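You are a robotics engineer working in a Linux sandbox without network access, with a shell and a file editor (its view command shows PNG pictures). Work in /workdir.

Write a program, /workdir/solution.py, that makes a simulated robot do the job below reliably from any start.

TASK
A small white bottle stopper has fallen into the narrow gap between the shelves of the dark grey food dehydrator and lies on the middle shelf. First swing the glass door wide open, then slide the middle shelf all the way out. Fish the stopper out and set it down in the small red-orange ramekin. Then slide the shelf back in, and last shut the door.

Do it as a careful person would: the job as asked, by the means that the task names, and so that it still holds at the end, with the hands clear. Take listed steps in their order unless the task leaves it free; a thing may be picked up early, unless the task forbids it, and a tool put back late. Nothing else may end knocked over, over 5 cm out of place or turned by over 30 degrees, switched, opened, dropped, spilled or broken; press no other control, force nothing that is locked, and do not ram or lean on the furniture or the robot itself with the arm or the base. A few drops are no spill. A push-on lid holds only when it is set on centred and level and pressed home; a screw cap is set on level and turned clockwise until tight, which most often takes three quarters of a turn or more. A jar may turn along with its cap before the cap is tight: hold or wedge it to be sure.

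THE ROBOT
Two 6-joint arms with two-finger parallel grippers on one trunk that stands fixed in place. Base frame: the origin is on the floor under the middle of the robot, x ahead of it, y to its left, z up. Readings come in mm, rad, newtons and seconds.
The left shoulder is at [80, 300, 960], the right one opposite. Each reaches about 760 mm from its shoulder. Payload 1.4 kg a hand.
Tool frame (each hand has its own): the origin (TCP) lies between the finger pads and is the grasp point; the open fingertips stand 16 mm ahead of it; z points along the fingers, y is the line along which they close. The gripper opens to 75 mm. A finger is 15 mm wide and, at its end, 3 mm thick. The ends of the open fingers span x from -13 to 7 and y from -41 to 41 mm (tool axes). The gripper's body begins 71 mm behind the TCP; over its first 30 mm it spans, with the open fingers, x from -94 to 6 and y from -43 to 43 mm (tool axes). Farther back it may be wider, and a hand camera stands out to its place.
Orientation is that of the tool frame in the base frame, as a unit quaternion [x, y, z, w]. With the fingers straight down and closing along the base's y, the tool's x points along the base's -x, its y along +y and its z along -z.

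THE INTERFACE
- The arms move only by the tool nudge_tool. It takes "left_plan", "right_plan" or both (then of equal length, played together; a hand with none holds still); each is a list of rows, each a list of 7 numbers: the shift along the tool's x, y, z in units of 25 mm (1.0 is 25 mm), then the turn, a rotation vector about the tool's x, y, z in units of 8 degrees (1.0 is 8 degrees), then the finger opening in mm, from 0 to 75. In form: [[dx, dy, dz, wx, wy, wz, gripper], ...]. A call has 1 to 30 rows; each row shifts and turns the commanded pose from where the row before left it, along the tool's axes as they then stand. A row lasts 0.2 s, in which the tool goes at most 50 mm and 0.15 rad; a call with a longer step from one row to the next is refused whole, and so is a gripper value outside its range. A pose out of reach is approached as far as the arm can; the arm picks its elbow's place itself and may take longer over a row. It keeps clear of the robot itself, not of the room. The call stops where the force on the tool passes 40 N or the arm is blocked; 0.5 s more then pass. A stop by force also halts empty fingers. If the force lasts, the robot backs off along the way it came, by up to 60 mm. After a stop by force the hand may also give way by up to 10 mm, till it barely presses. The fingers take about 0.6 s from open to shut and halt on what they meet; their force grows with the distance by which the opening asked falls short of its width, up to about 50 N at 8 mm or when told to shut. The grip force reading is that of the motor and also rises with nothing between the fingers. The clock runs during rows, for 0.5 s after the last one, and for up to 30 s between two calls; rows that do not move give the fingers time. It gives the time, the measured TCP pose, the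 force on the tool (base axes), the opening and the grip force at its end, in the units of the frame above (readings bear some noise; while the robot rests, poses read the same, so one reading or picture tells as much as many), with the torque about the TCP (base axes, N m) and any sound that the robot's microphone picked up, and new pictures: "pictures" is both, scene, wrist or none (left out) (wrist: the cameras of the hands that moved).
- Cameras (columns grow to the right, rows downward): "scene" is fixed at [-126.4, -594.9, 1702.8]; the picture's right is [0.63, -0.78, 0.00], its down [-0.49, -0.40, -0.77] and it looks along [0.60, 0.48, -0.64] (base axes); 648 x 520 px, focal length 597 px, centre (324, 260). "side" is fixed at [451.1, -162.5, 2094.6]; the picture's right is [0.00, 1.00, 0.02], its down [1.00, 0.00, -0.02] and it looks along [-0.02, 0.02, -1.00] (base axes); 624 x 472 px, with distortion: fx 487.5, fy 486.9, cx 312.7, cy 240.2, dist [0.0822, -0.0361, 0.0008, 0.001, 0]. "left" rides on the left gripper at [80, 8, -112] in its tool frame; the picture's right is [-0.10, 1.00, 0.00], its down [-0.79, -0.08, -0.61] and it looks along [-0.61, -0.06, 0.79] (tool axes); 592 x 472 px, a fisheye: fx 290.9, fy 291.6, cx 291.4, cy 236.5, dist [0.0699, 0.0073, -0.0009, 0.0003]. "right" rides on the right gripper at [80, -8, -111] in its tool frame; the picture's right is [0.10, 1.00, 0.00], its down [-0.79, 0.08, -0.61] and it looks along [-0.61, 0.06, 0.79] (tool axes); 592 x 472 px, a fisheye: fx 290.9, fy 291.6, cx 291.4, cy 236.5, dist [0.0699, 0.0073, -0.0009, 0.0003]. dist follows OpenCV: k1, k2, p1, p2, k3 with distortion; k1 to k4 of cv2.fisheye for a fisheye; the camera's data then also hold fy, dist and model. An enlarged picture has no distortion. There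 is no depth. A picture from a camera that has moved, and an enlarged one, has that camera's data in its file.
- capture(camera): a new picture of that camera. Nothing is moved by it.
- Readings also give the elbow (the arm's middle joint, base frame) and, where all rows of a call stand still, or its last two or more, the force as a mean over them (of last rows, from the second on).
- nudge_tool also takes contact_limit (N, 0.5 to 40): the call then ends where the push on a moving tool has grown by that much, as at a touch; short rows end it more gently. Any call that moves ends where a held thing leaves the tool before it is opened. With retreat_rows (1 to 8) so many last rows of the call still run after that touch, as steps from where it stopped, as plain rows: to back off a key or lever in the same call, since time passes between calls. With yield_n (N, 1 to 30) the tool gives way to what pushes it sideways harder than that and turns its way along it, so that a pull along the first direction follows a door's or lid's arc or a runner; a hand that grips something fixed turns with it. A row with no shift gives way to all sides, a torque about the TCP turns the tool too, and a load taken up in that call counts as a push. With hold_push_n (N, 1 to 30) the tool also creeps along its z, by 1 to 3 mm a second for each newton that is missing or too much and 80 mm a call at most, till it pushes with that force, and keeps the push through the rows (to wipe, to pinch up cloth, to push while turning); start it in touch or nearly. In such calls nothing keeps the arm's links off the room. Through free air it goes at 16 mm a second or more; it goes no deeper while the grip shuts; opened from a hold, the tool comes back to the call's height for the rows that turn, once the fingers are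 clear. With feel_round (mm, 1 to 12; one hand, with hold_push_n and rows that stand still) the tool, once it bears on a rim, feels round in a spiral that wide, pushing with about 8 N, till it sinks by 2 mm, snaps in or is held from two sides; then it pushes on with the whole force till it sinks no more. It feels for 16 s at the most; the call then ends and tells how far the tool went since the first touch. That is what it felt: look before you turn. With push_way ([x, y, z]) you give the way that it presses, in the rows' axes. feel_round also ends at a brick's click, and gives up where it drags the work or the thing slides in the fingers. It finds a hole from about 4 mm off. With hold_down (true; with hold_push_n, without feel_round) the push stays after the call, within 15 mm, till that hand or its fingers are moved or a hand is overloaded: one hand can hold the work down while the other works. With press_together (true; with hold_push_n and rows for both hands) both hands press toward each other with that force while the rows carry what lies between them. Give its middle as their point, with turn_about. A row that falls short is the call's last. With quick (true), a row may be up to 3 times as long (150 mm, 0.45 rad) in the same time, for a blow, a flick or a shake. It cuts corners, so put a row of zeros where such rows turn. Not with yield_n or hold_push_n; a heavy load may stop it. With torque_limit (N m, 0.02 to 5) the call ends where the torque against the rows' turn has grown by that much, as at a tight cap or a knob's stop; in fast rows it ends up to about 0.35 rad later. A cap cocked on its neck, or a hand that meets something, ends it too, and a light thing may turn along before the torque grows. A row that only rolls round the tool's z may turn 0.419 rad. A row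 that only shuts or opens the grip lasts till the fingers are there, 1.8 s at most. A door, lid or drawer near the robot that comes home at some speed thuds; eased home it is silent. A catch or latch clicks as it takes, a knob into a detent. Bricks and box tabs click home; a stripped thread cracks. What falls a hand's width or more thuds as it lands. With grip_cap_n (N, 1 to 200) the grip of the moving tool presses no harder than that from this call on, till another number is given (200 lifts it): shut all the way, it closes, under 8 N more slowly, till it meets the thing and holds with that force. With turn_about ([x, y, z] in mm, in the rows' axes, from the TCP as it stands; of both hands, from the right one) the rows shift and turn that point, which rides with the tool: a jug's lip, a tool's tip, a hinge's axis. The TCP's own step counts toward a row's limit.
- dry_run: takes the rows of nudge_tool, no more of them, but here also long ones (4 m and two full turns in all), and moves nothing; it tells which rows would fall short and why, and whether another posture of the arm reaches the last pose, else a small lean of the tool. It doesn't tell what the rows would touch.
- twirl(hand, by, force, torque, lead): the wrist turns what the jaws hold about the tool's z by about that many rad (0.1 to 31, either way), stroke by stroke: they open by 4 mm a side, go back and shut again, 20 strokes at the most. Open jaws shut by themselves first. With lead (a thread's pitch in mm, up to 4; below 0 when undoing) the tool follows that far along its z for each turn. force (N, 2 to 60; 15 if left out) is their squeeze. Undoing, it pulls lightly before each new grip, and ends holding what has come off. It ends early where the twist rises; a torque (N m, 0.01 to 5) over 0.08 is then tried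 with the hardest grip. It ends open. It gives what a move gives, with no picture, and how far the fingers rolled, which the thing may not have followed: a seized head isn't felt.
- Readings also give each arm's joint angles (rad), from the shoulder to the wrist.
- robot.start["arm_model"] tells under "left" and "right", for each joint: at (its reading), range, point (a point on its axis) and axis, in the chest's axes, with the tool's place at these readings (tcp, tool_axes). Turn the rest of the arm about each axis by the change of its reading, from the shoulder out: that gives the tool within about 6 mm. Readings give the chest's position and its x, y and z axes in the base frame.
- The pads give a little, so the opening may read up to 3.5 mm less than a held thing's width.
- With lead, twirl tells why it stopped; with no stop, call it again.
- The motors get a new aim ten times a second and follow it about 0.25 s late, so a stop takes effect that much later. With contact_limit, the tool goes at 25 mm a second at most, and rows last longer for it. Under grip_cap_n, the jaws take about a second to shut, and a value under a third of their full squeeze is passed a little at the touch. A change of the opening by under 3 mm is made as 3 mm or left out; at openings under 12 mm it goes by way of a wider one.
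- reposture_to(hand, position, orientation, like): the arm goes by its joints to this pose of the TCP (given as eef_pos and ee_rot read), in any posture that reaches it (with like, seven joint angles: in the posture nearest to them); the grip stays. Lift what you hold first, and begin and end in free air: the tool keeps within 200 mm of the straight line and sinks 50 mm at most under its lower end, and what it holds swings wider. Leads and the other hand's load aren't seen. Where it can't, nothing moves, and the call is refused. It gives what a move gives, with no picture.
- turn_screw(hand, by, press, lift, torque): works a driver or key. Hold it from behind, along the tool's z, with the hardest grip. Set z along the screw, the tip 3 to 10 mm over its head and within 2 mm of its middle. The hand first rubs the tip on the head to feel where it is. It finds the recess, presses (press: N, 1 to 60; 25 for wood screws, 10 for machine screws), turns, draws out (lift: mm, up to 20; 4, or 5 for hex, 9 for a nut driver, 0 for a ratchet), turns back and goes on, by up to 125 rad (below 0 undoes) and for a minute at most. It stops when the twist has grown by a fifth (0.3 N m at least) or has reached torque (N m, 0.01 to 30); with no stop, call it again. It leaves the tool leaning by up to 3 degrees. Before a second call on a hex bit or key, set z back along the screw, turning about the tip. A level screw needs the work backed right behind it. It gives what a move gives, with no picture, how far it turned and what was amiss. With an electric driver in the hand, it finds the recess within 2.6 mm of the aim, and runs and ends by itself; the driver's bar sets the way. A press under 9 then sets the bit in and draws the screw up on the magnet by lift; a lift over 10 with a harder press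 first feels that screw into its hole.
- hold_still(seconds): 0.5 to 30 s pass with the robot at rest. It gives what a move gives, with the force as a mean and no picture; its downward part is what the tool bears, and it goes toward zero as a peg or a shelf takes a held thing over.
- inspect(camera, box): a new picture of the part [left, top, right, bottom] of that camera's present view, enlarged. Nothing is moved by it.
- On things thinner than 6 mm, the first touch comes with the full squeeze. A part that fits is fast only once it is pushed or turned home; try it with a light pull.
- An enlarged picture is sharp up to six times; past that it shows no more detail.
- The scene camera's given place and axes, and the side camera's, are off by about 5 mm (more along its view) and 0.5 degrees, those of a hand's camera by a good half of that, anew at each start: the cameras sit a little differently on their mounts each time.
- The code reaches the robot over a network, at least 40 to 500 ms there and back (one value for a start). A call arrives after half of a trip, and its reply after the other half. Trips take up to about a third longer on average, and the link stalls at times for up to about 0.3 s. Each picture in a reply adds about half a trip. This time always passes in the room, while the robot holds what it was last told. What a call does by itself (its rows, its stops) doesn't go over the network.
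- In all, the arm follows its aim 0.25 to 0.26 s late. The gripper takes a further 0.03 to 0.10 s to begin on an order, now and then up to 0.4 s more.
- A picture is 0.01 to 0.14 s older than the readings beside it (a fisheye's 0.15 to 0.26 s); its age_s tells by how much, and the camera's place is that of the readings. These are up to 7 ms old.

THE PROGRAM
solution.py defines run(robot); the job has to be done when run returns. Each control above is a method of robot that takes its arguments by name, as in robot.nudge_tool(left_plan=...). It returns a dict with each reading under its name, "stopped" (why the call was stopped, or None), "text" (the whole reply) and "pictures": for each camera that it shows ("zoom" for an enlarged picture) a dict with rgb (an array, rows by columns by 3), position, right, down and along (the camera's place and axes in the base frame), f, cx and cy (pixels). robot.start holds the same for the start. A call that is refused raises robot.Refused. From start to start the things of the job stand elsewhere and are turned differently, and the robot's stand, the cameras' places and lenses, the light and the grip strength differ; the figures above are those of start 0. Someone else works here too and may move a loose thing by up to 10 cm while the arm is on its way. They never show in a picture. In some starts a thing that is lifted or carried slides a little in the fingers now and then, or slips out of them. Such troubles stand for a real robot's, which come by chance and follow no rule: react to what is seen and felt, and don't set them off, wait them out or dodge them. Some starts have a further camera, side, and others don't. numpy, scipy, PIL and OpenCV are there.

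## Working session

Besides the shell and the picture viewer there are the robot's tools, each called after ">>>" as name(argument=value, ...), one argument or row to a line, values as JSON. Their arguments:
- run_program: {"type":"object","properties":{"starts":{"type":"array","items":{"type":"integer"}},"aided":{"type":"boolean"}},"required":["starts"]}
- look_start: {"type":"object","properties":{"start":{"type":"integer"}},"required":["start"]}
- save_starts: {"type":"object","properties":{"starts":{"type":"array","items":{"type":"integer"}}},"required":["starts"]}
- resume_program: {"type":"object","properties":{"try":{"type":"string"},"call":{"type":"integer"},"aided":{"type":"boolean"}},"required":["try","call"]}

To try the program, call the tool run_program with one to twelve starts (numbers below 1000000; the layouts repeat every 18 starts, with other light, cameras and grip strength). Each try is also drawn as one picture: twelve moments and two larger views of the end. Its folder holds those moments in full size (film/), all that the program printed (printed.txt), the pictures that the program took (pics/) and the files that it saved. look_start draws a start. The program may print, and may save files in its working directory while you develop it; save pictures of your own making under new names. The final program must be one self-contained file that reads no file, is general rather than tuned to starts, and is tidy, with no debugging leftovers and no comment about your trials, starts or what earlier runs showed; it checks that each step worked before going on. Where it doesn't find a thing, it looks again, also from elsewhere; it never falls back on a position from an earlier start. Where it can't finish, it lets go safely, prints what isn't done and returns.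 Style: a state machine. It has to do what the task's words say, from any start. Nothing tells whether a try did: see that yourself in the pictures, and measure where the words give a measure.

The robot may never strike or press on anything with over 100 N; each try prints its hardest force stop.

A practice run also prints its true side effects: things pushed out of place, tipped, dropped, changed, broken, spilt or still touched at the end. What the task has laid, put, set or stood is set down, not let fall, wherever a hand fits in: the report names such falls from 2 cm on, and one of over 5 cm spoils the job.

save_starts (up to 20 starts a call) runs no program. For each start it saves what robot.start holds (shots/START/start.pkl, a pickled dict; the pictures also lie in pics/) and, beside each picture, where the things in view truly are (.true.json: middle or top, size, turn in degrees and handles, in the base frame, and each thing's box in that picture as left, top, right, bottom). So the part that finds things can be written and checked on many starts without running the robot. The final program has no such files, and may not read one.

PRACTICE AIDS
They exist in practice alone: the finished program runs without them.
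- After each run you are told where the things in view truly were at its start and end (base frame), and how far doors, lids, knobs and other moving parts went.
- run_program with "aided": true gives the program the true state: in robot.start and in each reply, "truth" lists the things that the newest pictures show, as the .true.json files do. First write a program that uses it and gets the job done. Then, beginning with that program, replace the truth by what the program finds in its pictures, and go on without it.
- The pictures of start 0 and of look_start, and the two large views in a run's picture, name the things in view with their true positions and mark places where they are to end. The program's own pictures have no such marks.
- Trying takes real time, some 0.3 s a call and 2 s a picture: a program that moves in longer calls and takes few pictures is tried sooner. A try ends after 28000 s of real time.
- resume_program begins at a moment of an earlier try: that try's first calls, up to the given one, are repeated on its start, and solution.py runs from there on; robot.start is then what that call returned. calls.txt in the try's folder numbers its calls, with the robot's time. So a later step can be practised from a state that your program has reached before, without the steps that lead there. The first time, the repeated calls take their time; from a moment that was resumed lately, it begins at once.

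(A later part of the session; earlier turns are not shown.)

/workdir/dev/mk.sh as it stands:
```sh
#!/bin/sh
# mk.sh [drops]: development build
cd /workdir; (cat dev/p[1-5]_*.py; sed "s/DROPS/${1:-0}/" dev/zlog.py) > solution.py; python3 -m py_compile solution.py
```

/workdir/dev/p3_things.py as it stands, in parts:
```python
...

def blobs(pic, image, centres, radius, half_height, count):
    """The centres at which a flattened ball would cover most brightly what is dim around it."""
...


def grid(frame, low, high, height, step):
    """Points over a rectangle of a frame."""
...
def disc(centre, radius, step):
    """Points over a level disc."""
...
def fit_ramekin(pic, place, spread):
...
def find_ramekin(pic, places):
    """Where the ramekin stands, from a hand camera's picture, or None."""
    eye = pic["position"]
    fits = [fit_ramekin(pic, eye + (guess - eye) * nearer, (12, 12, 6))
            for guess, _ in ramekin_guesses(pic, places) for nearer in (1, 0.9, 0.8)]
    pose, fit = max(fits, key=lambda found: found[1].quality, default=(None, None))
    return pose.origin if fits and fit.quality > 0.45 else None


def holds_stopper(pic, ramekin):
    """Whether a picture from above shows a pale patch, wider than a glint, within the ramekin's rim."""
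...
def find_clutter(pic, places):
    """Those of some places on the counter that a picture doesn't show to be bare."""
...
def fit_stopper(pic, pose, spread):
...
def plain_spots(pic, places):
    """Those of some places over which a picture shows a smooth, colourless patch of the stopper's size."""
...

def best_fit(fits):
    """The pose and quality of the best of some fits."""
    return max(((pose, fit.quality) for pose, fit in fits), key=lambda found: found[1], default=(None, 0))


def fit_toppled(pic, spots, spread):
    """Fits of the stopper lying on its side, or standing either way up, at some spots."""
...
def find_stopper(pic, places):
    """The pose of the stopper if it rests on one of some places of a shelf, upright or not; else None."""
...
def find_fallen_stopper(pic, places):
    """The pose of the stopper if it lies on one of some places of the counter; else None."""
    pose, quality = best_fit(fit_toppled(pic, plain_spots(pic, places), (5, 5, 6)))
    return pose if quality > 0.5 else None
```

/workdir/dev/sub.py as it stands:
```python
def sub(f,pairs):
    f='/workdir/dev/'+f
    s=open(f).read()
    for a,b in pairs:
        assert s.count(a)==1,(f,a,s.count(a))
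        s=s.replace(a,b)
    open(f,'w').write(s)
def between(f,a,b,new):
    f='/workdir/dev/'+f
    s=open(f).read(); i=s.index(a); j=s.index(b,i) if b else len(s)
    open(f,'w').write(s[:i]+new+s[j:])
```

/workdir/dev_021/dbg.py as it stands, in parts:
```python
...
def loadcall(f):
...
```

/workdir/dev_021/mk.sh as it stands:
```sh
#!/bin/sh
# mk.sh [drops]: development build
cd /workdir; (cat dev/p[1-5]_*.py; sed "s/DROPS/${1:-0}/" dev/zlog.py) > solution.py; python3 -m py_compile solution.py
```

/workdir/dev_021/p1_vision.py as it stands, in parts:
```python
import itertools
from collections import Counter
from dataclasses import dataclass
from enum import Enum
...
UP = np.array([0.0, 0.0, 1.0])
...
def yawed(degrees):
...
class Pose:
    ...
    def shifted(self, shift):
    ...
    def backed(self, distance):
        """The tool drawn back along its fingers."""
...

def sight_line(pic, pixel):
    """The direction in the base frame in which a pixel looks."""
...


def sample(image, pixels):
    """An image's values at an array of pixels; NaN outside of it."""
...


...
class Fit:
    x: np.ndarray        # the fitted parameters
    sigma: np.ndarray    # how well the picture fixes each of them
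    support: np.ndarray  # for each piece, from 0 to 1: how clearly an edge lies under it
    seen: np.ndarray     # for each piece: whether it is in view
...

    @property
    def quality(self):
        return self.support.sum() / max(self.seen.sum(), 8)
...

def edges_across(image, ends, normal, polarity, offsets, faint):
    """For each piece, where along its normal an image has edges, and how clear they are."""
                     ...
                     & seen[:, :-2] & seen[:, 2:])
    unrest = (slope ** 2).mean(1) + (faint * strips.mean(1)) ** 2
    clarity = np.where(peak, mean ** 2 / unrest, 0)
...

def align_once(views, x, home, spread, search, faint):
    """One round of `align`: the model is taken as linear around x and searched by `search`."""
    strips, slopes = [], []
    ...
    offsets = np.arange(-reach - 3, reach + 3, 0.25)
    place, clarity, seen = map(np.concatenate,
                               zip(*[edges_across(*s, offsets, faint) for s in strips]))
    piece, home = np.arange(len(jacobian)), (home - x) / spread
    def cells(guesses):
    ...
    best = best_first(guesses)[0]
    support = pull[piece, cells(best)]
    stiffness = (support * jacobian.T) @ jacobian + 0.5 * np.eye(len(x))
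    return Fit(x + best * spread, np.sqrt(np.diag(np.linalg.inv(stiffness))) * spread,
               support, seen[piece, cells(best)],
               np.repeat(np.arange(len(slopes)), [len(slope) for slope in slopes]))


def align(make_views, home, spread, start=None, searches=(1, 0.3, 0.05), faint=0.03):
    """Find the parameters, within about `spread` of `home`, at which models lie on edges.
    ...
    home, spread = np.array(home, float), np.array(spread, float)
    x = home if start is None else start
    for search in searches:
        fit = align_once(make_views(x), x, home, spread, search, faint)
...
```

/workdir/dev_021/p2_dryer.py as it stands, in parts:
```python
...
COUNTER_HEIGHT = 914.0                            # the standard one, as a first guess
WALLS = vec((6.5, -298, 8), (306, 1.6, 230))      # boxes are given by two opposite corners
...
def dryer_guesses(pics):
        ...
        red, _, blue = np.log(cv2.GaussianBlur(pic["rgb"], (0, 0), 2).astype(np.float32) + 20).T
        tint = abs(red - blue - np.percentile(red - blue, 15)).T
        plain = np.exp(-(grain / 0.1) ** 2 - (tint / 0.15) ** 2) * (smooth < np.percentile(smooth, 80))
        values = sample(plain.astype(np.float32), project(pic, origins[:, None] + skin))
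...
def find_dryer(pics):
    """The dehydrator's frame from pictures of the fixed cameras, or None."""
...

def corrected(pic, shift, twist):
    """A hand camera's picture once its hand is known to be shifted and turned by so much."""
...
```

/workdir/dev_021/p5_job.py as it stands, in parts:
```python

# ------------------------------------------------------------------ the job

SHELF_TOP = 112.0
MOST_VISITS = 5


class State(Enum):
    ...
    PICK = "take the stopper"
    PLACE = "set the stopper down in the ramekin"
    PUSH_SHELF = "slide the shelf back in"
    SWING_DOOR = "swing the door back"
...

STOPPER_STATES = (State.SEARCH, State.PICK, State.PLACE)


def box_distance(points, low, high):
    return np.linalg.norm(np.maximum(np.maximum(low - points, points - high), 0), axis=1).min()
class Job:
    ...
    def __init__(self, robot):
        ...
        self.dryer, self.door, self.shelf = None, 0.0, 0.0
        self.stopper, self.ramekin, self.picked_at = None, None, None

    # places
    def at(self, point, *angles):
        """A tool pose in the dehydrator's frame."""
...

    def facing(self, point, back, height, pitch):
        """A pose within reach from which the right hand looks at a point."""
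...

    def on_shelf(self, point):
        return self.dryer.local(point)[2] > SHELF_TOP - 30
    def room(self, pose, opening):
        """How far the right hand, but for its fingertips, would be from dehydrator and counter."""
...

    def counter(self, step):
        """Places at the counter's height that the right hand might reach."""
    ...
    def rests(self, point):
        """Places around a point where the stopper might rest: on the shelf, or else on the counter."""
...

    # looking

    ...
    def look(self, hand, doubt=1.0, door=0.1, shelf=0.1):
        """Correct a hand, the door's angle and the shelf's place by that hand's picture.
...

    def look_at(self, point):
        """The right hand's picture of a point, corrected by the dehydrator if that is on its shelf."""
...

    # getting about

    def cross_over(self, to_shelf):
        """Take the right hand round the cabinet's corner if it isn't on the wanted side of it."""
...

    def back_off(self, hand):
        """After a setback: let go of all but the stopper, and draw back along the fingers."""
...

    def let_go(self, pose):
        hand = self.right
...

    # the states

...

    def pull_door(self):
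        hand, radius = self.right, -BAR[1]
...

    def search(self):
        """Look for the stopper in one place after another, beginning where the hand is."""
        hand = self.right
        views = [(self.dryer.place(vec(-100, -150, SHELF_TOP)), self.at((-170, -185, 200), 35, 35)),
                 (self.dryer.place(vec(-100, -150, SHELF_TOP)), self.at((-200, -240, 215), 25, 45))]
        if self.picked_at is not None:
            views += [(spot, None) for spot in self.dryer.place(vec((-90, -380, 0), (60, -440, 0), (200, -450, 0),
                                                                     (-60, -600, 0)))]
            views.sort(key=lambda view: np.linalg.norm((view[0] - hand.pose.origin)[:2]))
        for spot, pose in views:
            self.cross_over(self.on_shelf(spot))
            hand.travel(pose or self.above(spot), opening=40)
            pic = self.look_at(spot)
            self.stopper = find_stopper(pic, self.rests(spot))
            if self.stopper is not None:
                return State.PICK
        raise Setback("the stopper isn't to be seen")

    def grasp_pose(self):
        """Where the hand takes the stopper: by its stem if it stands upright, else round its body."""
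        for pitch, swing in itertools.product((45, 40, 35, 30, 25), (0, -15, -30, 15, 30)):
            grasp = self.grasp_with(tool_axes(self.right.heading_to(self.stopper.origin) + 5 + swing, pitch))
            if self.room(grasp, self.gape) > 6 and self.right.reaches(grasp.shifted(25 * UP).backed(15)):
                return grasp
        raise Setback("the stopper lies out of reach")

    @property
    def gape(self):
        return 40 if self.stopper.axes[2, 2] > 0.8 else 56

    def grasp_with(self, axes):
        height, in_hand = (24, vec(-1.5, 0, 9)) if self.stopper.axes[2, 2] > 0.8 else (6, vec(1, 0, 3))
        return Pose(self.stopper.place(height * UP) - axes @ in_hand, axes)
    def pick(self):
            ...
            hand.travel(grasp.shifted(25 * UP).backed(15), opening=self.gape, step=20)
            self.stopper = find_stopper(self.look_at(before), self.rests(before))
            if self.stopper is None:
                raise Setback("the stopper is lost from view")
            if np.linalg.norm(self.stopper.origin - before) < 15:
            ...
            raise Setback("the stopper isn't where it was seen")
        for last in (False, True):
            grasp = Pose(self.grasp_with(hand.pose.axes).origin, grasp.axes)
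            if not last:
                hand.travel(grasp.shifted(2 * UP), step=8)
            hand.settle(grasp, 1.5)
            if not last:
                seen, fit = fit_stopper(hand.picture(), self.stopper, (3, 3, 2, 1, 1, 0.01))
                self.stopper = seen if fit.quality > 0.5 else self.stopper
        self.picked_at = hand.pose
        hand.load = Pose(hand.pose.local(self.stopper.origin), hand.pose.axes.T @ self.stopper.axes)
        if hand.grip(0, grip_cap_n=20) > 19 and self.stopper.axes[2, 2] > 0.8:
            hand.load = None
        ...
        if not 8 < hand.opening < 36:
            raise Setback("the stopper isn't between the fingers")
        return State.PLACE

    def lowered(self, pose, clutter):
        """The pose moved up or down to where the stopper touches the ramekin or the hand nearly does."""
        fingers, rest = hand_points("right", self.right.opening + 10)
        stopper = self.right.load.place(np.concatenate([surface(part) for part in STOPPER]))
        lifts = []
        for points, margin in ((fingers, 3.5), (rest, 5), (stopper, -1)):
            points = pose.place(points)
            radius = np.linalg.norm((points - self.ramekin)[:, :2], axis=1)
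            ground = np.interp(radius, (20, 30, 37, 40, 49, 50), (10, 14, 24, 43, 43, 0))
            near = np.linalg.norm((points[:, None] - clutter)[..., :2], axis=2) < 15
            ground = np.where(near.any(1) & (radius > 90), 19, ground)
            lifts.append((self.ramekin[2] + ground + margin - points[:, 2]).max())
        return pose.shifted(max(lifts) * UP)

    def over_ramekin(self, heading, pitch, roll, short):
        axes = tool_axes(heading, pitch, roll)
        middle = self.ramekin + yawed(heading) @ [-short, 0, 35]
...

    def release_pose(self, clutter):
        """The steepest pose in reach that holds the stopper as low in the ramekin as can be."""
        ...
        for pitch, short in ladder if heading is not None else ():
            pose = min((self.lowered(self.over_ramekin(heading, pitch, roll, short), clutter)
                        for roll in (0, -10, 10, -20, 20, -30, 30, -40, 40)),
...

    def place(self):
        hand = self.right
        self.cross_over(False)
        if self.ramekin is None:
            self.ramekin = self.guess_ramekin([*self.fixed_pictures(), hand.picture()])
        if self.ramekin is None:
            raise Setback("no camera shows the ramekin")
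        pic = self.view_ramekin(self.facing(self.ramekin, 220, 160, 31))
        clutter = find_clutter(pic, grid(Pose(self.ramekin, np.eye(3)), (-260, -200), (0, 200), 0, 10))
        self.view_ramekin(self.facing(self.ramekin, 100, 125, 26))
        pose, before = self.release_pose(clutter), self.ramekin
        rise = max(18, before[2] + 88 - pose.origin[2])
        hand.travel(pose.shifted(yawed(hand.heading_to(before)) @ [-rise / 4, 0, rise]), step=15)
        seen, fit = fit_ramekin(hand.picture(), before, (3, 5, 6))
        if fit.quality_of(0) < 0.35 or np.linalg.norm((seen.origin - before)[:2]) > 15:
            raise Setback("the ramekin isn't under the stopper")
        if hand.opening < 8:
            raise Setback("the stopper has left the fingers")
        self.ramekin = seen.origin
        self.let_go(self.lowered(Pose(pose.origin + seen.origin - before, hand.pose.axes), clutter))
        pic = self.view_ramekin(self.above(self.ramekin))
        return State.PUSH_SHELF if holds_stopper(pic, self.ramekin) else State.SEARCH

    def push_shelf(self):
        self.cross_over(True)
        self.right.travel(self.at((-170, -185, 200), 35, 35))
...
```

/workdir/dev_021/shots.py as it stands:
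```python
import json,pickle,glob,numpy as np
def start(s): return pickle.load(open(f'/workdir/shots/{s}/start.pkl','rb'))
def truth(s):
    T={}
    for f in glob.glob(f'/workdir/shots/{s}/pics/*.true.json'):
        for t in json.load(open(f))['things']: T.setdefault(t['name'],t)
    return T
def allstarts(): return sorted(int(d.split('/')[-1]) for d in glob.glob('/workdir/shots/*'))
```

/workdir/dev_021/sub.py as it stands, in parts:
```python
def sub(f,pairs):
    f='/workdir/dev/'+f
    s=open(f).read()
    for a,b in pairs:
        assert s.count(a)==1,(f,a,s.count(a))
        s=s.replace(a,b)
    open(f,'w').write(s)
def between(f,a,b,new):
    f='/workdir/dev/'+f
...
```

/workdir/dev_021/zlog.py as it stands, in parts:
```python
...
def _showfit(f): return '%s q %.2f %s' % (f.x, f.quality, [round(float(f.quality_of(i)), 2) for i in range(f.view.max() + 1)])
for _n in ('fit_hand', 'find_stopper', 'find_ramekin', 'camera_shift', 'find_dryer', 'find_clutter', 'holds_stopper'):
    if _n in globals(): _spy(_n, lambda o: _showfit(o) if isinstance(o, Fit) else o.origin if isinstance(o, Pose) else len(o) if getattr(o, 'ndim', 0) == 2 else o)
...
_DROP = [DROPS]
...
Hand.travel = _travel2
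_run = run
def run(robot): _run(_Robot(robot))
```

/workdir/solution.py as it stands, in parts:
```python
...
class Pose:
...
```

```bash
cd /workdir; cat > /tmp/e.py <<'E'
exec(open('/workdir/dev/sub.py').read())
sub('p2_dryer.py',[('np.percentile(red - blue, 15)','np.nanpercentile(red - blue, 15)'),('np.percentile(smooth, 80)','np.nanpercentile(smooth, 80)')])
E
python3 /tmp/e.py; sh dev/mk.sh; cp solution.py /tmp/keep.py; cat >> solution.py <<'E'

def run(robot):
    job = Job(_Robot(robot)); hand = job.right
    hand.calibrate()
    dryer = find_dryer(job.fixed_pictures())
    hand.travel(Pose(vec(*hand.pose.origin[:2], COUNTER_HEIGHT + 120), tool_axes(0, 80)))
    for k, (place, heading, pitch) in enumerate((((290, -280, 1160), 38, 27), ((290, -120, 1160), 15, 27), ((300, -400, 1200), 45, 32))):
        hand.travel(Pose(vec(*place), tool_axes(heading, pitch)))
        pic = hand.picture(); pic['tool'] = ('Pose', pic['tool'].origin, pic['tool'].axes)
        _pk.dump(([pic, ('Pose', dryer.origin, dryer.axes)], {}, {}), open('view%d.pkl' % k, 'wb'))
E
```

```text
(no output)
```

>>> run_program(
  starts=[3,4,10,14],
)

```text
start 3: the program crashed; ended at 17 s after 11 calls; force stops 0; side effects: none; picture: runs/022_start3/film.png
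truly, at the start (base frame, mm): dehydrator door middle [636.0, -74.0, 1034.0], turned to 0.0 degrees (shut 0.0, open 110.0); middle drying tray middle [761.0, -70.0, 1024.0], slid to 0.0 (shut 0.0, open 180.0); bottle stopper middle [697.0, -70.0, 1038.0], turned 90.0 degrees; ramekin middle [767.0, -318.0, 935.0], turned 177.0 degrees; apple ring middle [556.0, -304.0, 928.0], turned -90.0 degrees; apple ring middle [556.0, -376.0, 928.0], turned -90.0 degrees; blue fruit board middle [592.0, -340.0, 919.0], turned -90.0 degrees; apple ring middle [628.0, -304.0, 928.0], turned -90.0 degrees; apple ring middle [628.0, -376.0, 928.0], turned -90.0 degrees; bowl cabinet drawer middle [658.0, -271.0, 769.0], slid to 0.0 (shut 0.0, open 400.0); linen chest top drawer middle [657.0, 246.0, 768.0], slid to 0.0 (shut 0.0, open 400.0); popcorn bowl middle [692.0, 260.0, 960.0], turned -90.0 degrees; smoothie glass middle [530.0, 580.0, 979.0], turned 90.0 degrees; linen chest second drawer middle [657.0, 246.0, 603.0], slid to -0.0 (shut 0.0, open 400.0); frother start key middle [730.0, 540.0, 938.0], slid to -0.0 (shut 0.0, open 3.0); popper power key middle [816.0, 260.0, 974.0], slid to -0.0 (shut 0.0, open 3.0)
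truly, at the end (base frame, mm): dehydrator door middle [636.0, -74.0, 1034.0], turned to 0.0 degrees (shut 0.0, open 110.0); middle drying tray middle [761.0, -70.0, 1024.0], slid to 0.0 (shut 0.0, open 180.0); bottle stopper middle [697.0, -70.0, 1038.0], turned 90.0 degrees; ramekin middle [767.0, -318.0, 935.0], turned 177.0 degrees; linen chest top drawer middle [657.0, 246.0, 768.0], slid to 0.0 (shut 0.0, open 400.0); popcorn bowl middle [692.0, 260.0, 960.0], turned -90.0 degrees; smoothie glass middle [530.0, 580.0, 979.0], turned 90.0 degrees; apple ring middle [556.0, -304.0, 928.0], turned -90.0 degrees; apple ring middle [556.0, -376.0, 928.0], turned -90.0 degrees; blue fruit board middle [592.0, -340.0, 919.0], turned -90.0 degrees; linen chest second drawer middle [657.0, 246.0, 603.0], slid to -0.0 (shut 0.0, open 400.0); apple ring middle [628.0, -304.0, 928.0], turned -90.0 degrees; frother start key middle [730.0, 540.0, 938.0], slid to -0.0 (shut 0.0, open 3.0); apple ring middle [628.0, -376.0, 928.0], turned -90.0 degrees; popper power key middle [816.0, 260.0, 974.0], slid to -0.0 (shut 0.0, open 3.0); kernel measuring cup middle [792.0, 120.0, 942.0], turned -90.0 degrees
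truly, parts that move: dehydrator door turns from 0 (shut) to 110 (open) degrees: 0 at the start, 0 to 0 on the way, 0 at the end; middle drying tray slides from 0 (shut) to 180 (open) mm: 0 at the start, 0 to 0 on the way, 0 at the end; bowl cabinet drawer slides from 0 (shut) to 400 (open) mm: 0 at the start, 0 to 0 on the way, 0 at the end; linen chest top drawer slides from 0 (shut) to 400 (open) mm: 0 at the start, 0 to 0 on the way, 0 at the end; linen chest second drawer slides from 0 (shut) to 400 (open) mm: -0 at the start, -0 to -0 on the way, -0 at the end; frother start key slides from 0 (shut) to 3 (open) mm: -0 at the start, -0 to -0 on the way, -0 at the end; popper power key slides from 0 (shut) to 3 (open) mm: -0 at the start, -0 to -0 on the way, -0 at the end; dehydrator power key slides from 0 (shut) to 3 (open) mm: -0 at the start, -0 to -0 on the way, -0 at the end
Traceback (most recent call last):
  File "solution.py", line 1302, in run
    hand.travel(Pose(vec(*place), tool_axes(heading, pitch)))
    ~~~~~~~~~~~^^^^^^^^^^^^^^^^^^^^^^^^^^^^^^^^^^^^^^^^^^^^^^
  File "solution.py", line 1291, in _travel2
    return _travel(self, *poses, **k)
  File "solution.py", line 715, in travel
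    raise Setback(f"the {self.side} hand doesn't reach that far")
<run_path>.Setback: the right hand doesn't reach that far

start 4: the program crashed; ended at 15 s after 11 calls; force stops 0; side effects: none; picture: runs/022_start4/film.png
truly, at the start (base frame, mm): dehydrator door middle [636.0, -74.0, 1034.0], turned to 0.0 degrees (shut 0.0, open 110.0); middle drying tray middle [761.0, -70.0, 1024.0], slid to 0.0 (shut 0.0, open 180.0); bottle stopper middle [697.0, -70.0, 1038.0], turned 90.0 degrees; ramekin middle [795.0, -441.0, 935.0], turned 116.0 degrees; apple ring middle [556.0, -304.0, 928.0], turned -90.0 degrees; apple ring middle [556.0, -376.0, 928.0], turned -90.0 degrees; blue fruit board middle [592.0, -340.0, 919.0], turned -90.0 degrees; apple ring middle [628.0, -304.0, 928.0], turned -90.0 degrees; apple ring middle [628.0, -376.0, 928.0], turned -90.0 degrees; bowl cabinet drawer middle [658.0, -271.0, 769.0], slid to 0.0 (shut 0.0, open 400.0); linen chest top drawer middle [657.0, 246.0, 768.0], slid to 0.0 (shut 0.0, open 400.0); popcorn bowl middle [692.0, 260.0, 960.0], turned -90.0 degrees; smoothie glass middle [530.0, 580.0, 979.0], turned 90.0 degrees; linen chest second drawer middle [657.0, 246.0, 603.0], slid to -0.0 (shut 0.0, open 400.0); frother start key middle [730.0, 540.0, 938.0], slid to -0.0 (shut 0.0, open 3.0); kernel measuring cup middle [792.0, 120.0, 942.0], turned -90.0 degrees
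truly, at the end (base frame, mm): dehydrator door middle [636.0, -74.0, 1034.0], turned to 0.0 degrees (shut 0.0, open 110.0); middle drying tray middle [761.0, -70.0, 1024.0], slid to 0.0 (shut 0.0, open 180.0); bottle stopper middle [697.0, -70.0, 1038.0], turned 90.0 degrees; ramekin middle [795.0, -441.0, 935.0], turned 116.0 degrees; linen chest top drawer middle [657.0, 246.0, 768.0], slid to 0.0 (shut 0.0, open 400.0); popcorn bowl middle [692.0, 260.0, 960.0], turned -90.0 degrees; smoothie glass middle [530.0, 580.0, 979.0], turned 90.0 degrees; apple ring middle [556.0, -304.0, 928.0], turned -90.0 degrees; apple ring middle [556.0, -376.0, 928.0], turned -90.0 degrees; linen chest second drawer middle [657.0, 246.0, 603.0], slid to -0.0 (shut 0.0, open 400.0); blue fruit board middle [592.0, -340.0, 919.0], turned -90.0 degrees; frother start key middle [730.0, 540.0, 938.0], slid to -0.0 (shut 0.0, open 3.0); apple ring middle [628.0, -304.0, 928.0], turned -90.0 degrees; apple ring middle [628.0, -376.0, 928.0], turned -90.0 degrees; kernel measuring cup middle [792.0, 120.0, 942.0], turned -90.0 degrees
truly, parts that move: dehydrator door turns from 0 (shut) to 110 (open) degrees: 0 at the start, 0 to 0 on the way, 0 at the end; middle drying tray slides from 0 (shut) to 180 (open) mm: 0 at the start, 0 to 0 on the way, 0 at the end; bowl cabinet drawer slides from 0 (shut) to 400 (open) mm: 0 at the start, 0 to 0 on the way, 0 at the end; linen chest top drawer slides from 0 (shut) to 400 (open) mm: 0 at the start, 0 to 0 on the way, 0 at the end; linen chest second drawer slides from 0 (shut) to 400 (open) mm: -0 at the start, -0 to -0 on the way, -0 at the end; frother start key slides from 0 (shut) to 3 (open) mm: -0 at the start, -0 to -0 on the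 way, -0 at the end; dehydrator power key slides from 0 (shut) to 3 (open) mm: -0 at the start, -0 to -0 on the way, -0 at the end
Traceback (most recent call last):
  File "solution.py", line 1302, in run
    hand.travel(Pose(vec(*place), tool_axes(heading, pitch)))
    ~~~~~~~~~~~^^^^^^^^^^^^^^^^^^^^^^^^^^^^^^^^^^^^^^^^^^^^^^
  File "solution.py", line 1291, in _travel2
    return _travel(self, *poses, **k)
  File "solution.py", line 715, in travel
    raise Setback(f"the {self.side} hand doesn't reach that far")
<run_path>.Setback: the right hand doesn't reach that far

start 10: the program crashed; ended at 14 s after 11 calls; force stops 0; side effects: none; picture: runs/022_start10/film.png
truly, at the start (base frame, mm): dehydrator door middle [586.0, -24.0, 1034.0], turned to 0.0 degrees (shut 0.0, open 110.0); middle drying tray middle [711.0, -20.0, 1024.0], slid to 0.0 (shut 0.0, open 180.0); bottle stopper middle [647.0, -20.0, 1038.0], turned 90.0 degrees; ramekin middle [791.0, -356.0, 935.0], turned 76.0 degrees; apple ring middle [506.0, -326.0, 928.0], turned -90.0 degrees; apple ring middle [506.0, -254.0, 928.0], turned -90.0 degrees; blue fruit board middle [542.0, -290.0, 919.0], turned -90.0 degrees; apple ring middle [578.0, -326.0, 928.0], turned -90.0 degrees; apple ring middle [578.0, -254.0, 928.0], turned -90.0 degrees; linen chest top drawer middle [607.0, 296.0, 768.0], slid to 0.0 (shut 0.0, open 400.0); bowl cabinet drawer middle [608.0, -221.0, 769.0], slid to 0.0 (shut 0.0, open 400.0); popcorn bowl middle [642.0, 310.0, 960.0], turned -90.0 degrees; smoothie glass middle [480.0, 630.0, 979.0], turned 90.0 degrees; linen chest second drawer middle [607.0, 296.0, 603.0], slid to -0.0 (shut 0.0, open 400.0)
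truly, at the end (base frame, mm): dehydrator door middle [586.0, -24.0, 1034.0], turned to 0.0 degrees (shut 0.0, open 110.0); middle drying tray middle [711.0, -20.0, 1024.0], slid to 0.0 (shut 0.0, open 180.0); bottle stopper middle [647.0, -20.0, 1038.0], turned 90.0 degrees; ramekin middle [791.0, -356.0, 935.0], turned 76.0 degrees; linen chest top drawer middle [607.0, 296.0, 768.0], slid to 0.0 (shut 0.0, open 400.0); apple ring middle [506.0, -326.0, 928.0], turned -90.0 degrees; apple ring middle [506.0, -254.0, 928.0], turned -90.0 degrees; popcorn bowl middle [642.0, 310.0, 960.0], turned -90.0 degrees; blue fruit board middle [542.0, -290.0, 919.0], turned -90.0 degrees; apple ring middle [578.0, -326.0, 928.0], turned -90.0 degrees; smoothie glass middle [480.0, 630.0, 979.0], turned 90.0 degrees; apple ring middle [578.0, -254.0, 928.0], turned -90.0 degrees; linen chest second drawer middle [607.0, 296.0, 603.0], slid to -0.0 (shut 0.0, open 400.0); mixer bowl middle [162.0, -712.0, 1030.0], turned -180.0 degrees
truly, parts that move: dehydrator door turns from 0 (shut) to 110 (open) degrees: 0 at the start, 0 to 0 on the way, 0 at the end; middle drying tray slides from 0 (shut) to 180 (open) mm: 0 at the start, 0 to 0 on the way, 0 at the end; linen chest top drawer slides from 0 (shut) to 400 (open) mm: 0 at the start, 0 to 0 on the way, 0 at the end; bowl cabinet drawer slides from 0 (shut) to 400 (open) mm: 0 at the start, 0 to 0 on the way, 0 at the end; linen chest second drawer slides from 0 (shut) to 400 (open) mm: -0 at the start, -0 to -0 on the way, -0 at the end; dehydrator power key slides from 0 (shut) to 3 (open) mm: -0 at the start, -0 to -0 on the way, -0 at the end; top drying tray slides from 0 (shut) to 180 (open) mm: 0 at the start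, 0 to 0 on the way, 0 at the end
Traceback (most recent call last):
  File "solution.py", line 1302, in run
    hand.travel(Pose(vec(*place), tool_axes(heading, pitch)))
    ~~~~~~~~~~~^^^^^^^^^^^^^^^^^^^^^^^^^^^^^^^^^^^^^^^^^^^^^^
  File "solution.py", line 1291, in _travel2
    return _travel(self, *poses, **k)
  File "solution.py", line 715, in travel
    raise Setback(f"the {self.side} hand doesn't reach that far")
<run_path>.Setback: the right hand doesn't reach that far

start 14: the program crashed; ended at 16 s after 11 calls; force stops 0; side effects: none; picture: runs/022_start14/film.png
truly, at the start (base frame, mm): dehydrator door middle [586.0, -24.0, 1034.0], turned to 0.0 degrees (shut 0.0, open 110.0); middle drying tray middle [711.0, -20.0, 1024.0], slid to 0.0 (shut 0.0, open 180.0); bottle stopper middle [647.0, -20.0, 1038.0], turned 90.0 degrees; ramekin middle [725.0, -314.0, 935.0], turned -41.0 degrees; apple ring middle [506.0, -326.0, 928.0], turned -90.0 degrees; apple ring middle [506.0, -254.0, 928.0], turned -90.0 degrees; blue fruit board middle [542.0, -290.0, 919.0], turned -90.0 degrees; apple ring middle [578.0, -326.0, 928.0], turned -90.0 degrees; apple ring middle [578.0, -254.0, 928.0], turned -90.0 degrees; linen chest top drawer middle [607.0, 296.0, 768.0], slid to 0.0 (shut 0.0, open 400.0); bowl cabinet drawer middle [608.0, -221.0, 769.0], slid to 0.0 (shut 0.0, open 400.0); popcorn bowl middle [642.0, 310.0, 960.0], turned -90.0 degrees; smoothie glass middle [480.0, 630.0, 979.0], turned 90.0 degrees; linen chest second drawer middle [607.0, 296.0, 603.0], slid to -0.0 (shut 0.0, open 400.0)
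truly, at the end (base frame, mm): dehydrator door middle [586.0, -24.0, 1034.0], turned to 0.0 degrees (shut 0.0, open 110.0); middle drying tray middle [711.0, -20.0, 1024.0], slid to 0.0 (shut 0.0, open 180.0); bottle stopper middle [647.0, -20.0, 1038.0], turned 90.0 degrees; ramekin middle [725.0, -314.0, 935.0], turned -41.0 degrees; linen chest top drawer middle [607.0, 296.0, 768.0], slid to 0.0 (shut 0.0, open 400.0); apple ring middle [506.0, -326.0, 928.0], turned -90.0 degrees; apple ring middle [506.0, -254.0, 928.0], turned -90.0 degrees; popcorn bowl middle [642.0, 310.0, 960.0], turned -90.0 degrees; blue fruit board middle [542.0, -290.0, 919.0], turned -90.0 degrees; smoothie glass middle [480.0, 630.0, 979.0], turned 90.0 degrees; apple ring middle [578.0, -326.0, 928.0], turned -90.0 degrees; apple ring middle [578.0, -254.0, 928.0], turned -90.0 degrees; linen chest second drawer middle [607.0, 296.0, 603.0], slid to -0.0 (shut 0.0, open 400.0)
truly, parts that move: dehydrator door turns from 0 (shut) to 110 (open) degrees: 0 at the start, 0 to 0 on the way, 0 at the end; middle drying tray slides from 0 (shut) to 180 (open) mm: 0 at the start, 0 to 0 on the way, 0 at the end; linen chest top drawer slides from 0 (shut) to 400 (open) mm: 0 at the start, 0 to 0 on the way, 0 at the end; bowl cabinet drawer slides from 0 (shut) to 400 (open) mm: 0 at the start, 0 to 0 on the way, 0 at the end; linen chest second drawer slides from 0 (shut) to 400 (open) mm: -0 at the start, -0 to -0 on the way, -0 at the end; dehydrator power key slides from 0 (shut) to 3 (open) mm: -0 at the start, -0 to -0 on the way, -0 at the end; top drying tray slides from 0 (shut) to 180 (open) mm: 0 at the start, 0 to 0 on the way, 0 at the end
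Traceback (most recent call last):
  File "solution.py", line 1302, in run
    hand.travel(Pose(vec(*place), tool_axes(heading, pitch)))
    ~~~~~~~~~~~^^^^^^^^^^^^^^^^^^^^^^^^^^^^^^^^^^^^^^^^^^^^^^
  File "solution.py", line 1291, in _travel2
    return _travel(self, *poses, **k)
  File "solution.py", line 715, in travel
    raise Setback(f"the {self.side} hand doesn't reach that far")
<run_path>.Setback: the right hand doesn't reach that far
```

```bash
cd /workdir; cp /tmp/keep.py solution.py; cat > /tmp/t13.py <<'E'
exec(open('/workdir/dev/dbg.py').read())
def sight_dryer(pic):
    origins=[vec(x,y,COUNTER_HEIGHT) for x in range(530,720,60) for y in range(20,210,60)]
    fits = [(fit_hand(pic, Pose(origin, np.eye(3)), np.zeros(8), (22, 22, 15, 3, 3, 4, 0.1, 0.1)), origin) for origin in origins]
    fit, origin = max(fits, key=lambda found: found[0].quality)
    tcp = pic["tool"].origin
    return (origin - tcp - fit.x[:3]) @ turn(fit.x[3:6]) + tcp, -fit.x[5], fit.quality_of(0)
for d in sorted(glob.glob('runs/021_*'))[:8]:
  for i in (0,-1):
    fn=sorted(glob.glob(d+'/*fit_hand.pkl'))[i]
    a,k,T=loadcall(fn); p,dr=a[:2]; yaw=np.degrees(np.arctan2(dr.axes[1,0],dr.axes[0,0]))
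    g=dryer_guesses([p]); gd=np.linalg.norm((np.array(g)-dr.origin)[:,:2],axis=1)
    t=time.time(); f=find_dryer([p]); t1=time.time()-t
    t=time.time(); o,y,q=sight_dryer(p)
    print(d[9:],i,'guess %d(%d)'%(gd.min(),gd.argmin()),'| find_dryer',None if f is None else f.origin-dr.origin,'| sight',o-dr.origin,'%.1f q %.2f %.1fs'%(y-yaw,q,time.time()-t))
E
python3 /tmp/t13.py 2>&1 | grep -v Warn
```

```text
start100001 0 guess 97(6) | find_dryer None | sight [ -4.   -8.9 -10.6] 1.2 q 0.53 3.9s
start100001 -1 guess 130(6) | find_dryer [ 0.8 -3.2  4.2] | sight [-0.3 -6.2 -2.2] 0.6 q 0.53 4.1s
start123456 0 guess 66(6) | find_dryer [105.   54.2  -8.3] | sight [-18.5  -3.1  -2.6] -2.6 q 0.48 4.0s
start123456 -1 guess 116(7) | find_dryer [-1.9  5.6 -0.6] | sight [-6.7 -0.2 -3.7] 1.0 q 0.54 3.7s
start200002 0 guess 9(5) | find_dryer [-1.2 -8.9  0.8] | sight [-12.4   0.2  -3.9] -1.6 q 0.56 4.1s
start200002 -1 guess 135(4) | find_dryer [-3.3  1.6  3.5] | sight [3.1 9.1 2. ] -1.3 q 0.58 3.5s
start234567 0 guess 112(5) | find_dryer [280.3 301.6  12.3] | sight [ -3.8   8.9 -19.3] 0.5 q 0.55 3.4s
start234567 -1 guess 134(5) | find_dryer [-1.9 14.1  4.7] | sight [-3.7  4.4  6.6] 0.2 q 0.55 3.4s
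start300003 0 guess 60(4) | find_dryer None | sight [11.8 10.8  7.8] -1.9 q 0.59 3.4s
start300003 -1 guess 86(7) | find_dryer [-1.5  1.2 -2.1] | sight [ 1.6  3.8 -1.9] -0.6 q 0.54 3.4s
start345678 0 guess 93(7) | find_dryer [72.1 71.4 -6. ] | sight [-8.   9.6 23.4] 0.7 q 0.54 3.4s
start345678 -1 guess 130(4) | find_dryer [215.  299.7   4.9] | sight [ 3.5 -9.6 -5.9] -0.2 q 0.55 3.4s
start400004 0 guess 156(7) | find_dryer [289.5 323.5   9.9] | sight [ 2.9 20.5 31.9] -0.8 q 0.57 3.4s
start400004 -1 guess 146(7) | find_dryer [213.8 310.3   5.3] | sight [ -0.5 -12.5  -7.1] 0.7 q 0.60 3.4s
start500005 0 guess 92(4) | find_dryer [104.3  89.3  -8.5] | sight [ 1.5 -1.3 -6.4] -0.7 q 0.53 3.6s
start500005 -1 guess 97(6) | find_dryer [3.6 2.8 0.3] | sight [-3.5 -5.  -0.4] 0.9 q 0.57 3.8s
```

```bash
cd /workdir; cat > /tmp/e.py <<'E'
exec(open('/workdir/dev/sub.py').read())
sub('p2_dryer.py',[('np.nanpercentile(red - blue, 15)','np.percentile(red - blue, 15)'),('np.nanpercentile(smooth, 80)','np.percentile(smooth, 80)'),
('''def corrected(pic''','''def sight_dryer(pic):
    """The dehydrator's frame as a hand's camera shows it somewhere ahead of the robot, or None."""
    guesses = [Pose(vec(x, y, COUNTER_HEIGHT), np.eye(3))
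               for x in range(470, 800, 60) for y in range(-100, 300, 60)]
    guess, fit = max(((guess, fit_hand(pic, guess, np.zeros(8), (22, 22, 15, 3, 3, 4, 0.1, 0.1)))
                      for guess in guesses), key=lambda found: found[1].quality)
    tcp = pic["tool"].origin
    x, y, _ = (guess.origin - tcp - fit.x[:3]) @ turn(fit.x[3:6]) + tcp
    return Pose(vec(x, y, COUNTER_HEIGHT), yawed(-fit.x[5])) if fit.quality_of(0) > 0.42 else None


def corrected(pic''')])
between('p1_vision.py','def sight_line(','def sample(','')
sub('p1_vision.py',[('''    sigma: np.ndarray    # how well the picture fixes each of them
''',''),('''    support = pull[piece, cells(best)]
    stiffness = (support * jacobian.T) @ jacobian + 0.5 * np.eye(len(x))
    return Fit(x + best * spread, np.sqrt(np.diag(np.linalg.inv(stiffness))) * spread,
               support, seen[piece, cells(best)],
''','''    return Fit(x + best * spread, pull[piece, cells(best)], seen[piece, cells(best)],
'''),
('def edges_across(image, ends, normal, polarity, offsets, faint):','def edges_across(image, ends, normal, polarity, offsets):'),
('(faint * strips.mean(1))','(0.03 * strips.mean(1))'),
('def align_once(views, x, home, spread, search, faint):','def align_once(views, x, home, spread, search):'),
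('''    place, clarity, seen = map(np.concatenate,
                               zip(*[edges_across(*s, offsets, faint) for s in strips]))''','''    place, clarity, seen = map(np.concatenate, zip(*[edges_across(*s, offsets) for s in strips]))'''),
('def align(make_views, home, spread, start=None, searches=(1, 0.3, 0.05), faint=0.03):','def align(make_views, home, spread, searches=(1, 0.3, 0.05)):'),
('    x = home if start is None else start\n','    x = home\n'),
('home, spread, search, faint)\n        x','home, spread, search)\n        x'),
('''import itertools
''','''"""Fetch a bottle stopper from the middle shelf of a food dehydrator and set it in a ramekin.

The job is a state machine (see State and Job at the end). The things are found by fitting
models of their edges to pictures. Because the motors' readings are off by some degrees, a hand
fits its own camera's picture before each grasp or push and corrects itself by it.
"""
import itertools
'''),
('from dataclasses','from contextlib import suppress\nfrom dataclasses')])
sub('p3_things.py',[('''    pose, quality = best_fit(fit_toppled(pic, plain_spots(pic, places), (5, 5, 6)))
    return pose if quality > 0.5 else None
''','''    spots = [spot for height in (0, 15) for spot in plain_spots(pic, places + height * UP)]
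    pose, quality = best_fit(fit_toppled(pic, spots, (5, 5, 5)))
    return pose if quality > 0.65 else None


'''),
('''def best_fit(fits):
    """The pose and quality of the best of some fits."""
    return max(((pose, fit.quality) for pose, fit in fits), key=lambda found: found[1], default=(None, 0))


''',''),
('''def blobs(pic''','''def best_fit(fits):
    """The pose and quality of the best of some fits."""
    return max(((pose, fit.quality) for pose, fit in fits), key=lambda found: found[1], default=(None, 0))


def blobs(pic'''),
('''    fits = [fit_ramekin(pic, eye + (guess - eye) * nearer, (12, 12, 6))
            for guess, _ in ramekin_guesses(pic, places) for nearer in (1, 0.9, 0.8)]
    pose, fit = max(fits, key=lambda found: found[1].quality, default=(None, None))
    return pose.origin if fits and fit.quality > 0.45 else None
''','''    pose, quality = best_fit(fit_ramekin(pic, eye + (guess - eye) * nearer, (12, 12, 6))
                             for guess, _ in ramekin_guesses(pic, places) for nearer in (1, 0.9, 0.8))
    return pose.origin if quality > 0.45 else None
''')])
f='p5_job.py'
sub(f,[('''

# ------------------------------------------------------------------ the job
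''','''

# ------------------------------------------------------------------ the job
'''),
('''    PLACE = "set the stopper down in the ramekin"
''','''    CARRY = "carry the stopper to the ramekin"
    PLACE = "set the stopper down in the ramekin"
    CHECK = "see that the stopper lies in the ramekin"
'''),
('''STOPPER_STATES = (State.SEARCH, State.PICK, State.PLACE)


''',''),
('''        self.stopper, self.ramekin, self.picked_at = None, None, None
''','''        self.stopper, self.picked_at, self.ramekin, self.clutter = None, None, None, None
''')])
between(f,'    def facing(','    def on_shelf(','''    def facing(self, point, back, height, pitch, aside=0, roll=0):
        """A pose within reach from which the right hand looks at a point."""
        heading = self.right.heading_to(point)
        return self.right.drawn_in(Pose(point + yawed(heading) @ [-back, -aside, height],
                                        tool_axes(heading, pitch, roll)))

''')
between(f,'    def counter(','    # looking','''    def counter(self, point, radius, step):
        """Places at the counter's height around a point, but for those under the cabinet."""
        places = disc(vec(*point[:2], self.dryer.origin[2]), radius, step)
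        local = self.dryer.local(places)[:, :2]
        under = ((local > WALLS[0, :2] - 15) & (local < WALLS[1, :2] + 15)).all(1)
        return places[~under & (local[:, 0] > -200)]

''')
between(f,'    def look_at(','    # getting about','''    def spot_stopper(self, near):
        """Look for the stopper on the shelf, or on the counter around a point; True if it is seen."""
        if self.on_shelf(near):
            places = grid(self.dryer, (25 - self.shelf, -275), (20, -20), SHELF_TOP, 3)
            self.stopper = find_stopper(self.look(self.right, 0.5), places)
        else:
            self.stopper = find_fallen_stopper(self.right.picture(), self.counter(near, 220, 4))
        return self.stopper is not None

    def guess_ramekin(self, pics):
        """Where in reach the fixed cameras' pictures show a thing most like the ramekin, or None."""
        places = self.counter(self.right.shoulder, 880, 8)
        guesses = [guess for pic in pics for guess in ramekin_guesses(pic, places)]
        return max(guesses, key=lambda guess: guess[1])[0] if guesses else None

    def view_ramekin(self, near, *viewpoint):
        """Look for the ramekin around a point; gives the picture if it shows the ramekin, else None."""
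        pose = self.facing(near, *viewpoint)
        if self.room(pose, 40) < 15:
            return None
        self.right.travel(pose)
        pic = self.right.picture()
        seen = find_ramekin(pic, disc(near, 180, 6))
        if seen is None:
            return None
        self.ramekin = seen
        return pic

''')
between(f,'    def back_off(','    def let_go(','')
between(f,'    # the states','    def pull_door(','''    def recover(self, state):
        """After a setback, let go of all but the stopper and draw back; gives the state to go on with."""
        hand = self.left if state is State.SWING_DOOR else self.right
        if hand.load is not None and not 8 < hand.grip(0) < 36:
            hand.load = None
        if hand.load is None and hand.asked_opening == 0:
            hand.grip(min(hand.opening + 24, WIDE))
        hand.move(hand.pose.backed(50), step=12)
        if hand.load is not None:
            return State.CARRY
        return {State.PICK: State.SEARCH, State.CARRY: State.SEARCH, State.PLACE: State.CHECK}.get(state, state)

    def give_up(self):
        """Set a stopper that is still in the hand down where it was taken."""
        if self.right.load is not None:
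            self.cross_over(self.on_shelf(self.picked_at.origin))
            self.right.travel(self.picked_at.shifted(35 * UP))
            self.let_go(self.picked_at)

    # the states

    def survey(self):
        pics = self.fixed_pictures()
        for hand in (self.left, self.right):
            hand.calibrate()
            hand.travel(Pose(vec(*hand.pose.origin[:2], COUNTER_HEIGHT + 120), tool_axes(0, 80)))
        self.left.travel(Pose(self.left.shoulder + [140, 240, 190], tool_axes(50, 50)))
        self.dryer = find_dryer(pics)
        for aside, heading in ((100, 15), (180, 5)):
            if self.dryer is None:
                self.right.travel(Pose(self.right.shoulder + [320, aside, 100], tool_axes(heading, 25)))
                self.dryer = sight_dryer(self.right.picture())
        if self.dryer is None:
            raise Setback("no camera shows the dehydrator")
        self.ramekin = self.guess_ramekin(pics)
        return State.PULL_DOOR

''')
between(f,'    def search(','    @property\n    def gape','''    def search(self):
        """Look on the shelf and, once the stopper has been moved, on the counter, nearest place first."""
        hand, shelf = self.right, self.dryer.place(vec(-100, -150, SHELF_TOP))
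        views = [(shelf, self.at((-170, -185, 200), 35, 35)), (shelf, self.at((-200, -240, 215), 25, 45))]
        if self.picked_at is not None:
            views += [(spot, self.facing(spot, 100, 155, 55)) for spot in self.dryer.place(COUNTER_SPOTS)]
            views.sort(key=lambda view: np.linalg.norm((view[0] - hand.pose.origin)[:2]))
        for spot, pose in views:
            self.cross_over(self.on_shelf(spot))
            hand.travel(pose, opening=40)
            if self.spot_stopper(spot):
                return State.PICK
        raise Setback("the stopper isn't to be seen")

    def grasp_pose(self):
        """Where the hand takes the stopper: by its stem if it stands upright, else round its body."""
        hand, place = self.right, self.stopper.origin
        pitches, lifts = ((45, 40, 35, 30, 25), [0]) if self.on_shelf(place) else ((70, 60, 50, 42), [0, 50, 100])
        for pitch, swing in itertools.product(pitches, (0, -15, -30, 15, 30)):
            grasp = self.grasp_with(tool_axes(hand.heading_to(place) + 5 + swing, pitch))
            if (all(self.room(grasp.shifted(lift * UP), self.gape) > 6 for lift in lifts)
                    and hand.reaches(grasp.shifted(25 * UP).backed(15))):
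                return grasp
        raise Setback("the stopper lies out of reach")

    @property
    def upright(self):
        return self.stopper.axes[2, 2] > 0.8

''')
sub(f,[('40 if self.stopper.axes[2, 2] > 0.8 else 56','40 if self.upright else 56'),
('(24, vec(-1.5, 0, 9)) if self.stopper.axes[2, 2] > 0.8 else','(24, vec(-1.5, 0, 9)) if self.upright else'),
('> 19 and self.stopper.axes[2, 2] > 0.8:','> 19 and self.upright:'),
('''            self.stopper = find_stopper(self.look_at(before), self.rests(before))
            if self.stopper is None:
''','''            if not self.spot_stopper(before):
'''),
('''        for last in (False, True):
            grasp = Pose(self.grasp_with(hand.pose.axes).origin, grasp.axes)
            if not last:
                hand.travel(grasp.shifted(2 * UP), step=8)
            hand.settle(grasp, 1.5)
            if not last:
                seen, fit = fit_stopper(hand.picture(), self.stopper, (3, 3, 2, 1, 1, 0.01))
                self.stopper = seen if fit.quality > 0.5 else self.stopper
''','''        grasp = Pose(self.grasp_with(hand.pose.axes).origin, grasp.axes)
        hand.travel(grasp.shifted(2 * UP), step=8)
        hand.settle(grasp, 1.5)
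        seen, fit = fit_stopper(hand.picture(), self.stopper, (3, 3, 2, 1, 1, 0.01))
        if fit.quality > 0.5:
            self.stopper = seen
        hand.settle(self.grasp_with(hand.pose.axes), 1.5)
'''),
('''            raise Setback("the stopper isn't between the fingers")
        return State.PLACE

    def lowered(self, pose, clutter):''','''            raise Setback("the stopper isn't between the fingers")
        return State.CARRY

    def ramekin_spots(self):
        """Places to look for the ramekin: where it was last seen, where it seems to be, and all along."""
        yield self.ramekin
        yield self.guess_ramekin(self.fixed_pictures())
        yield from self.dryer.place(COUNTER_SPOTS[1:] + [80, 0, 0])

    def carry(self):
        self.cross_over(False)
        for spot in self.ramekin_spots():
            pic = None if spot is None else self.view_ramekin(spot, 220, 160, 31)
            if pic is not None:
                self.clutter = find_clutter(pic, grid(Pose(self.ramekin, np.eye(3)), (-260, -200), (0, 200), 0, 10))
                return State.PLACE
        raise Setback("no camera shows the ramekin")

    def lowered(self, pose):'''),
('(points[:, None] - clutter)','(points[:, None] - self.clutter)'),
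('def release_pose(self, clutter):','def release_pose(self):'),
('roll, short), clutter)','roll, short))'),
('SHELF_TOP = 112.0\n','SHELF_TOP = 112.0\nCOUNTER_SPOTS = vec((-60, -390, 0), (110, -430, 0), (40, -570, 0))  # to look at, beside the cabinet\n')])
between(f,'    def place(self):','    def push_shelf(','''    def place(self):
        hand = self.right
        if self.view_ramekin(self.ramekin, 100, 125, 26) is None:
            raise Setback("the ramekin isn't where it was seen")
        pose, before = self.release_pose(), self.ramekin
        rise = max(18, before[2] + 88 - pose.origin[2])
        hand.travel(pose.shifted(yawed(hand.heading_to(before)) @ [-rise / 4, 0, rise]), step=15)
        seen, fit = fit_ramekin(hand.picture(), before, (3, 5, 6))
        if fit.quality_of(0) < 0.35 or np.linalg.norm((seen.origin - before)[:2]) > 15:
            raise Setback("the ramekin isn't under the stopper")
        if hand.opening < 8:
            raise Setback("the stopper has left the fingers")
        self.ramekin = seen.origin
        self.let_go(self.lowered(Pose(pose.origin + seen.origin - before, hand.pose.axes)))
        return State.CHECK

    def check(self):
        """Look down into the ramekin with the hand rolled on its side, if need be from a second place."""
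        for height, aside in ((185, 45), (150, 85)):
            pic = self.view_ramekin(self.ramekin, 70, height, 22, aside, -90)
            if pic is not None and holds_stopper(pic, self.ramekin):
                return State.PUSH_SHELF
        return State.SEARCH

''')
between(f,'def run(robot):',None,'''def run(robot):
    job, state, visits = Job(robot), State.SURVEY, Counter()
    while state is not State.DONE and visits[state] < MOST_VISITS:
        visits[state] += 1
        try:
            state = getattr(job, state.name.lower())()
        except (Setback, robot.Refused) as setback:
            print(f"Setback in trying to {state.value}: {setback}")
            with suppress(robot.Refused):
                state = job.recover(state)
    if state is State.DONE:
        print("The job is done.")
        return
    with suppress(Setback, robot.Refused):
        job.give_up()
    states = list(State)
    print("Not done: " + "; ".join(step.value for step in states[states.index(state):-1]) + ".")
''')
sub('zlog.py',[("for _n in ('fit_hand', 'find_stopper',","for _n in ('fit_hand', 'sight_dryer', 'find_fallen_stopper', 'find_stopper',"),
('''_run = run
''','''def _state(name):
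    f = getattr(Job, name.lower())
    def g(self): _log('== State.' + name); return f(self)
    setattr(Job, name.lower(), g)
for _s in list(State)[:-1]: _state(_s.name)
if DROPS == 2:
    _DROP[0] = 0
    find_dryer = lambda pics: None
    _vr = Job.view_ramekin; _moved = [0]
    def _vr2(self, near, *v):
        _moved[0] += 1
        k = int(abs(self.robot.start['right_eef_pos'][1] * 10))
        if _moved[0] == 1 + k % 2:
            a = np.radians(k * 67); near = near + vec(np.cos(a) * 90, -abs(np.sin(a)) * 90, 0); self.ramekin = near; _log('MOVED', _moved, near)
        return _vr(self, near, *v)
    Job.view_ramekin = _vr2
_run = run
''')])
E
python3 /tmp/e.py; sed -i 's#s/DROPS/${1:-0}/#s/DROPS/${1:-0}/g#' dev/mk.sh; sh dev/mk.sh 1; python3 -m pyflakes solution.py 2>&1 | head; sed -i 's/f.sigma//' dev/dbg.py; sed -n '/def let_go/,/def recover/p' dev/p5_job.py
```

```text
python3.13: No module named pyflakes
    def let_go(self, pose):
        hand = self.right
        hand.descend(pose)
        hand.grip(hand.opening + 12)
        hand.load = None
        hand.shift(yawed(hand.heading_to(pose.origin)) @ [-15, 0, 45], step=8)

    def recover(self, state):
```

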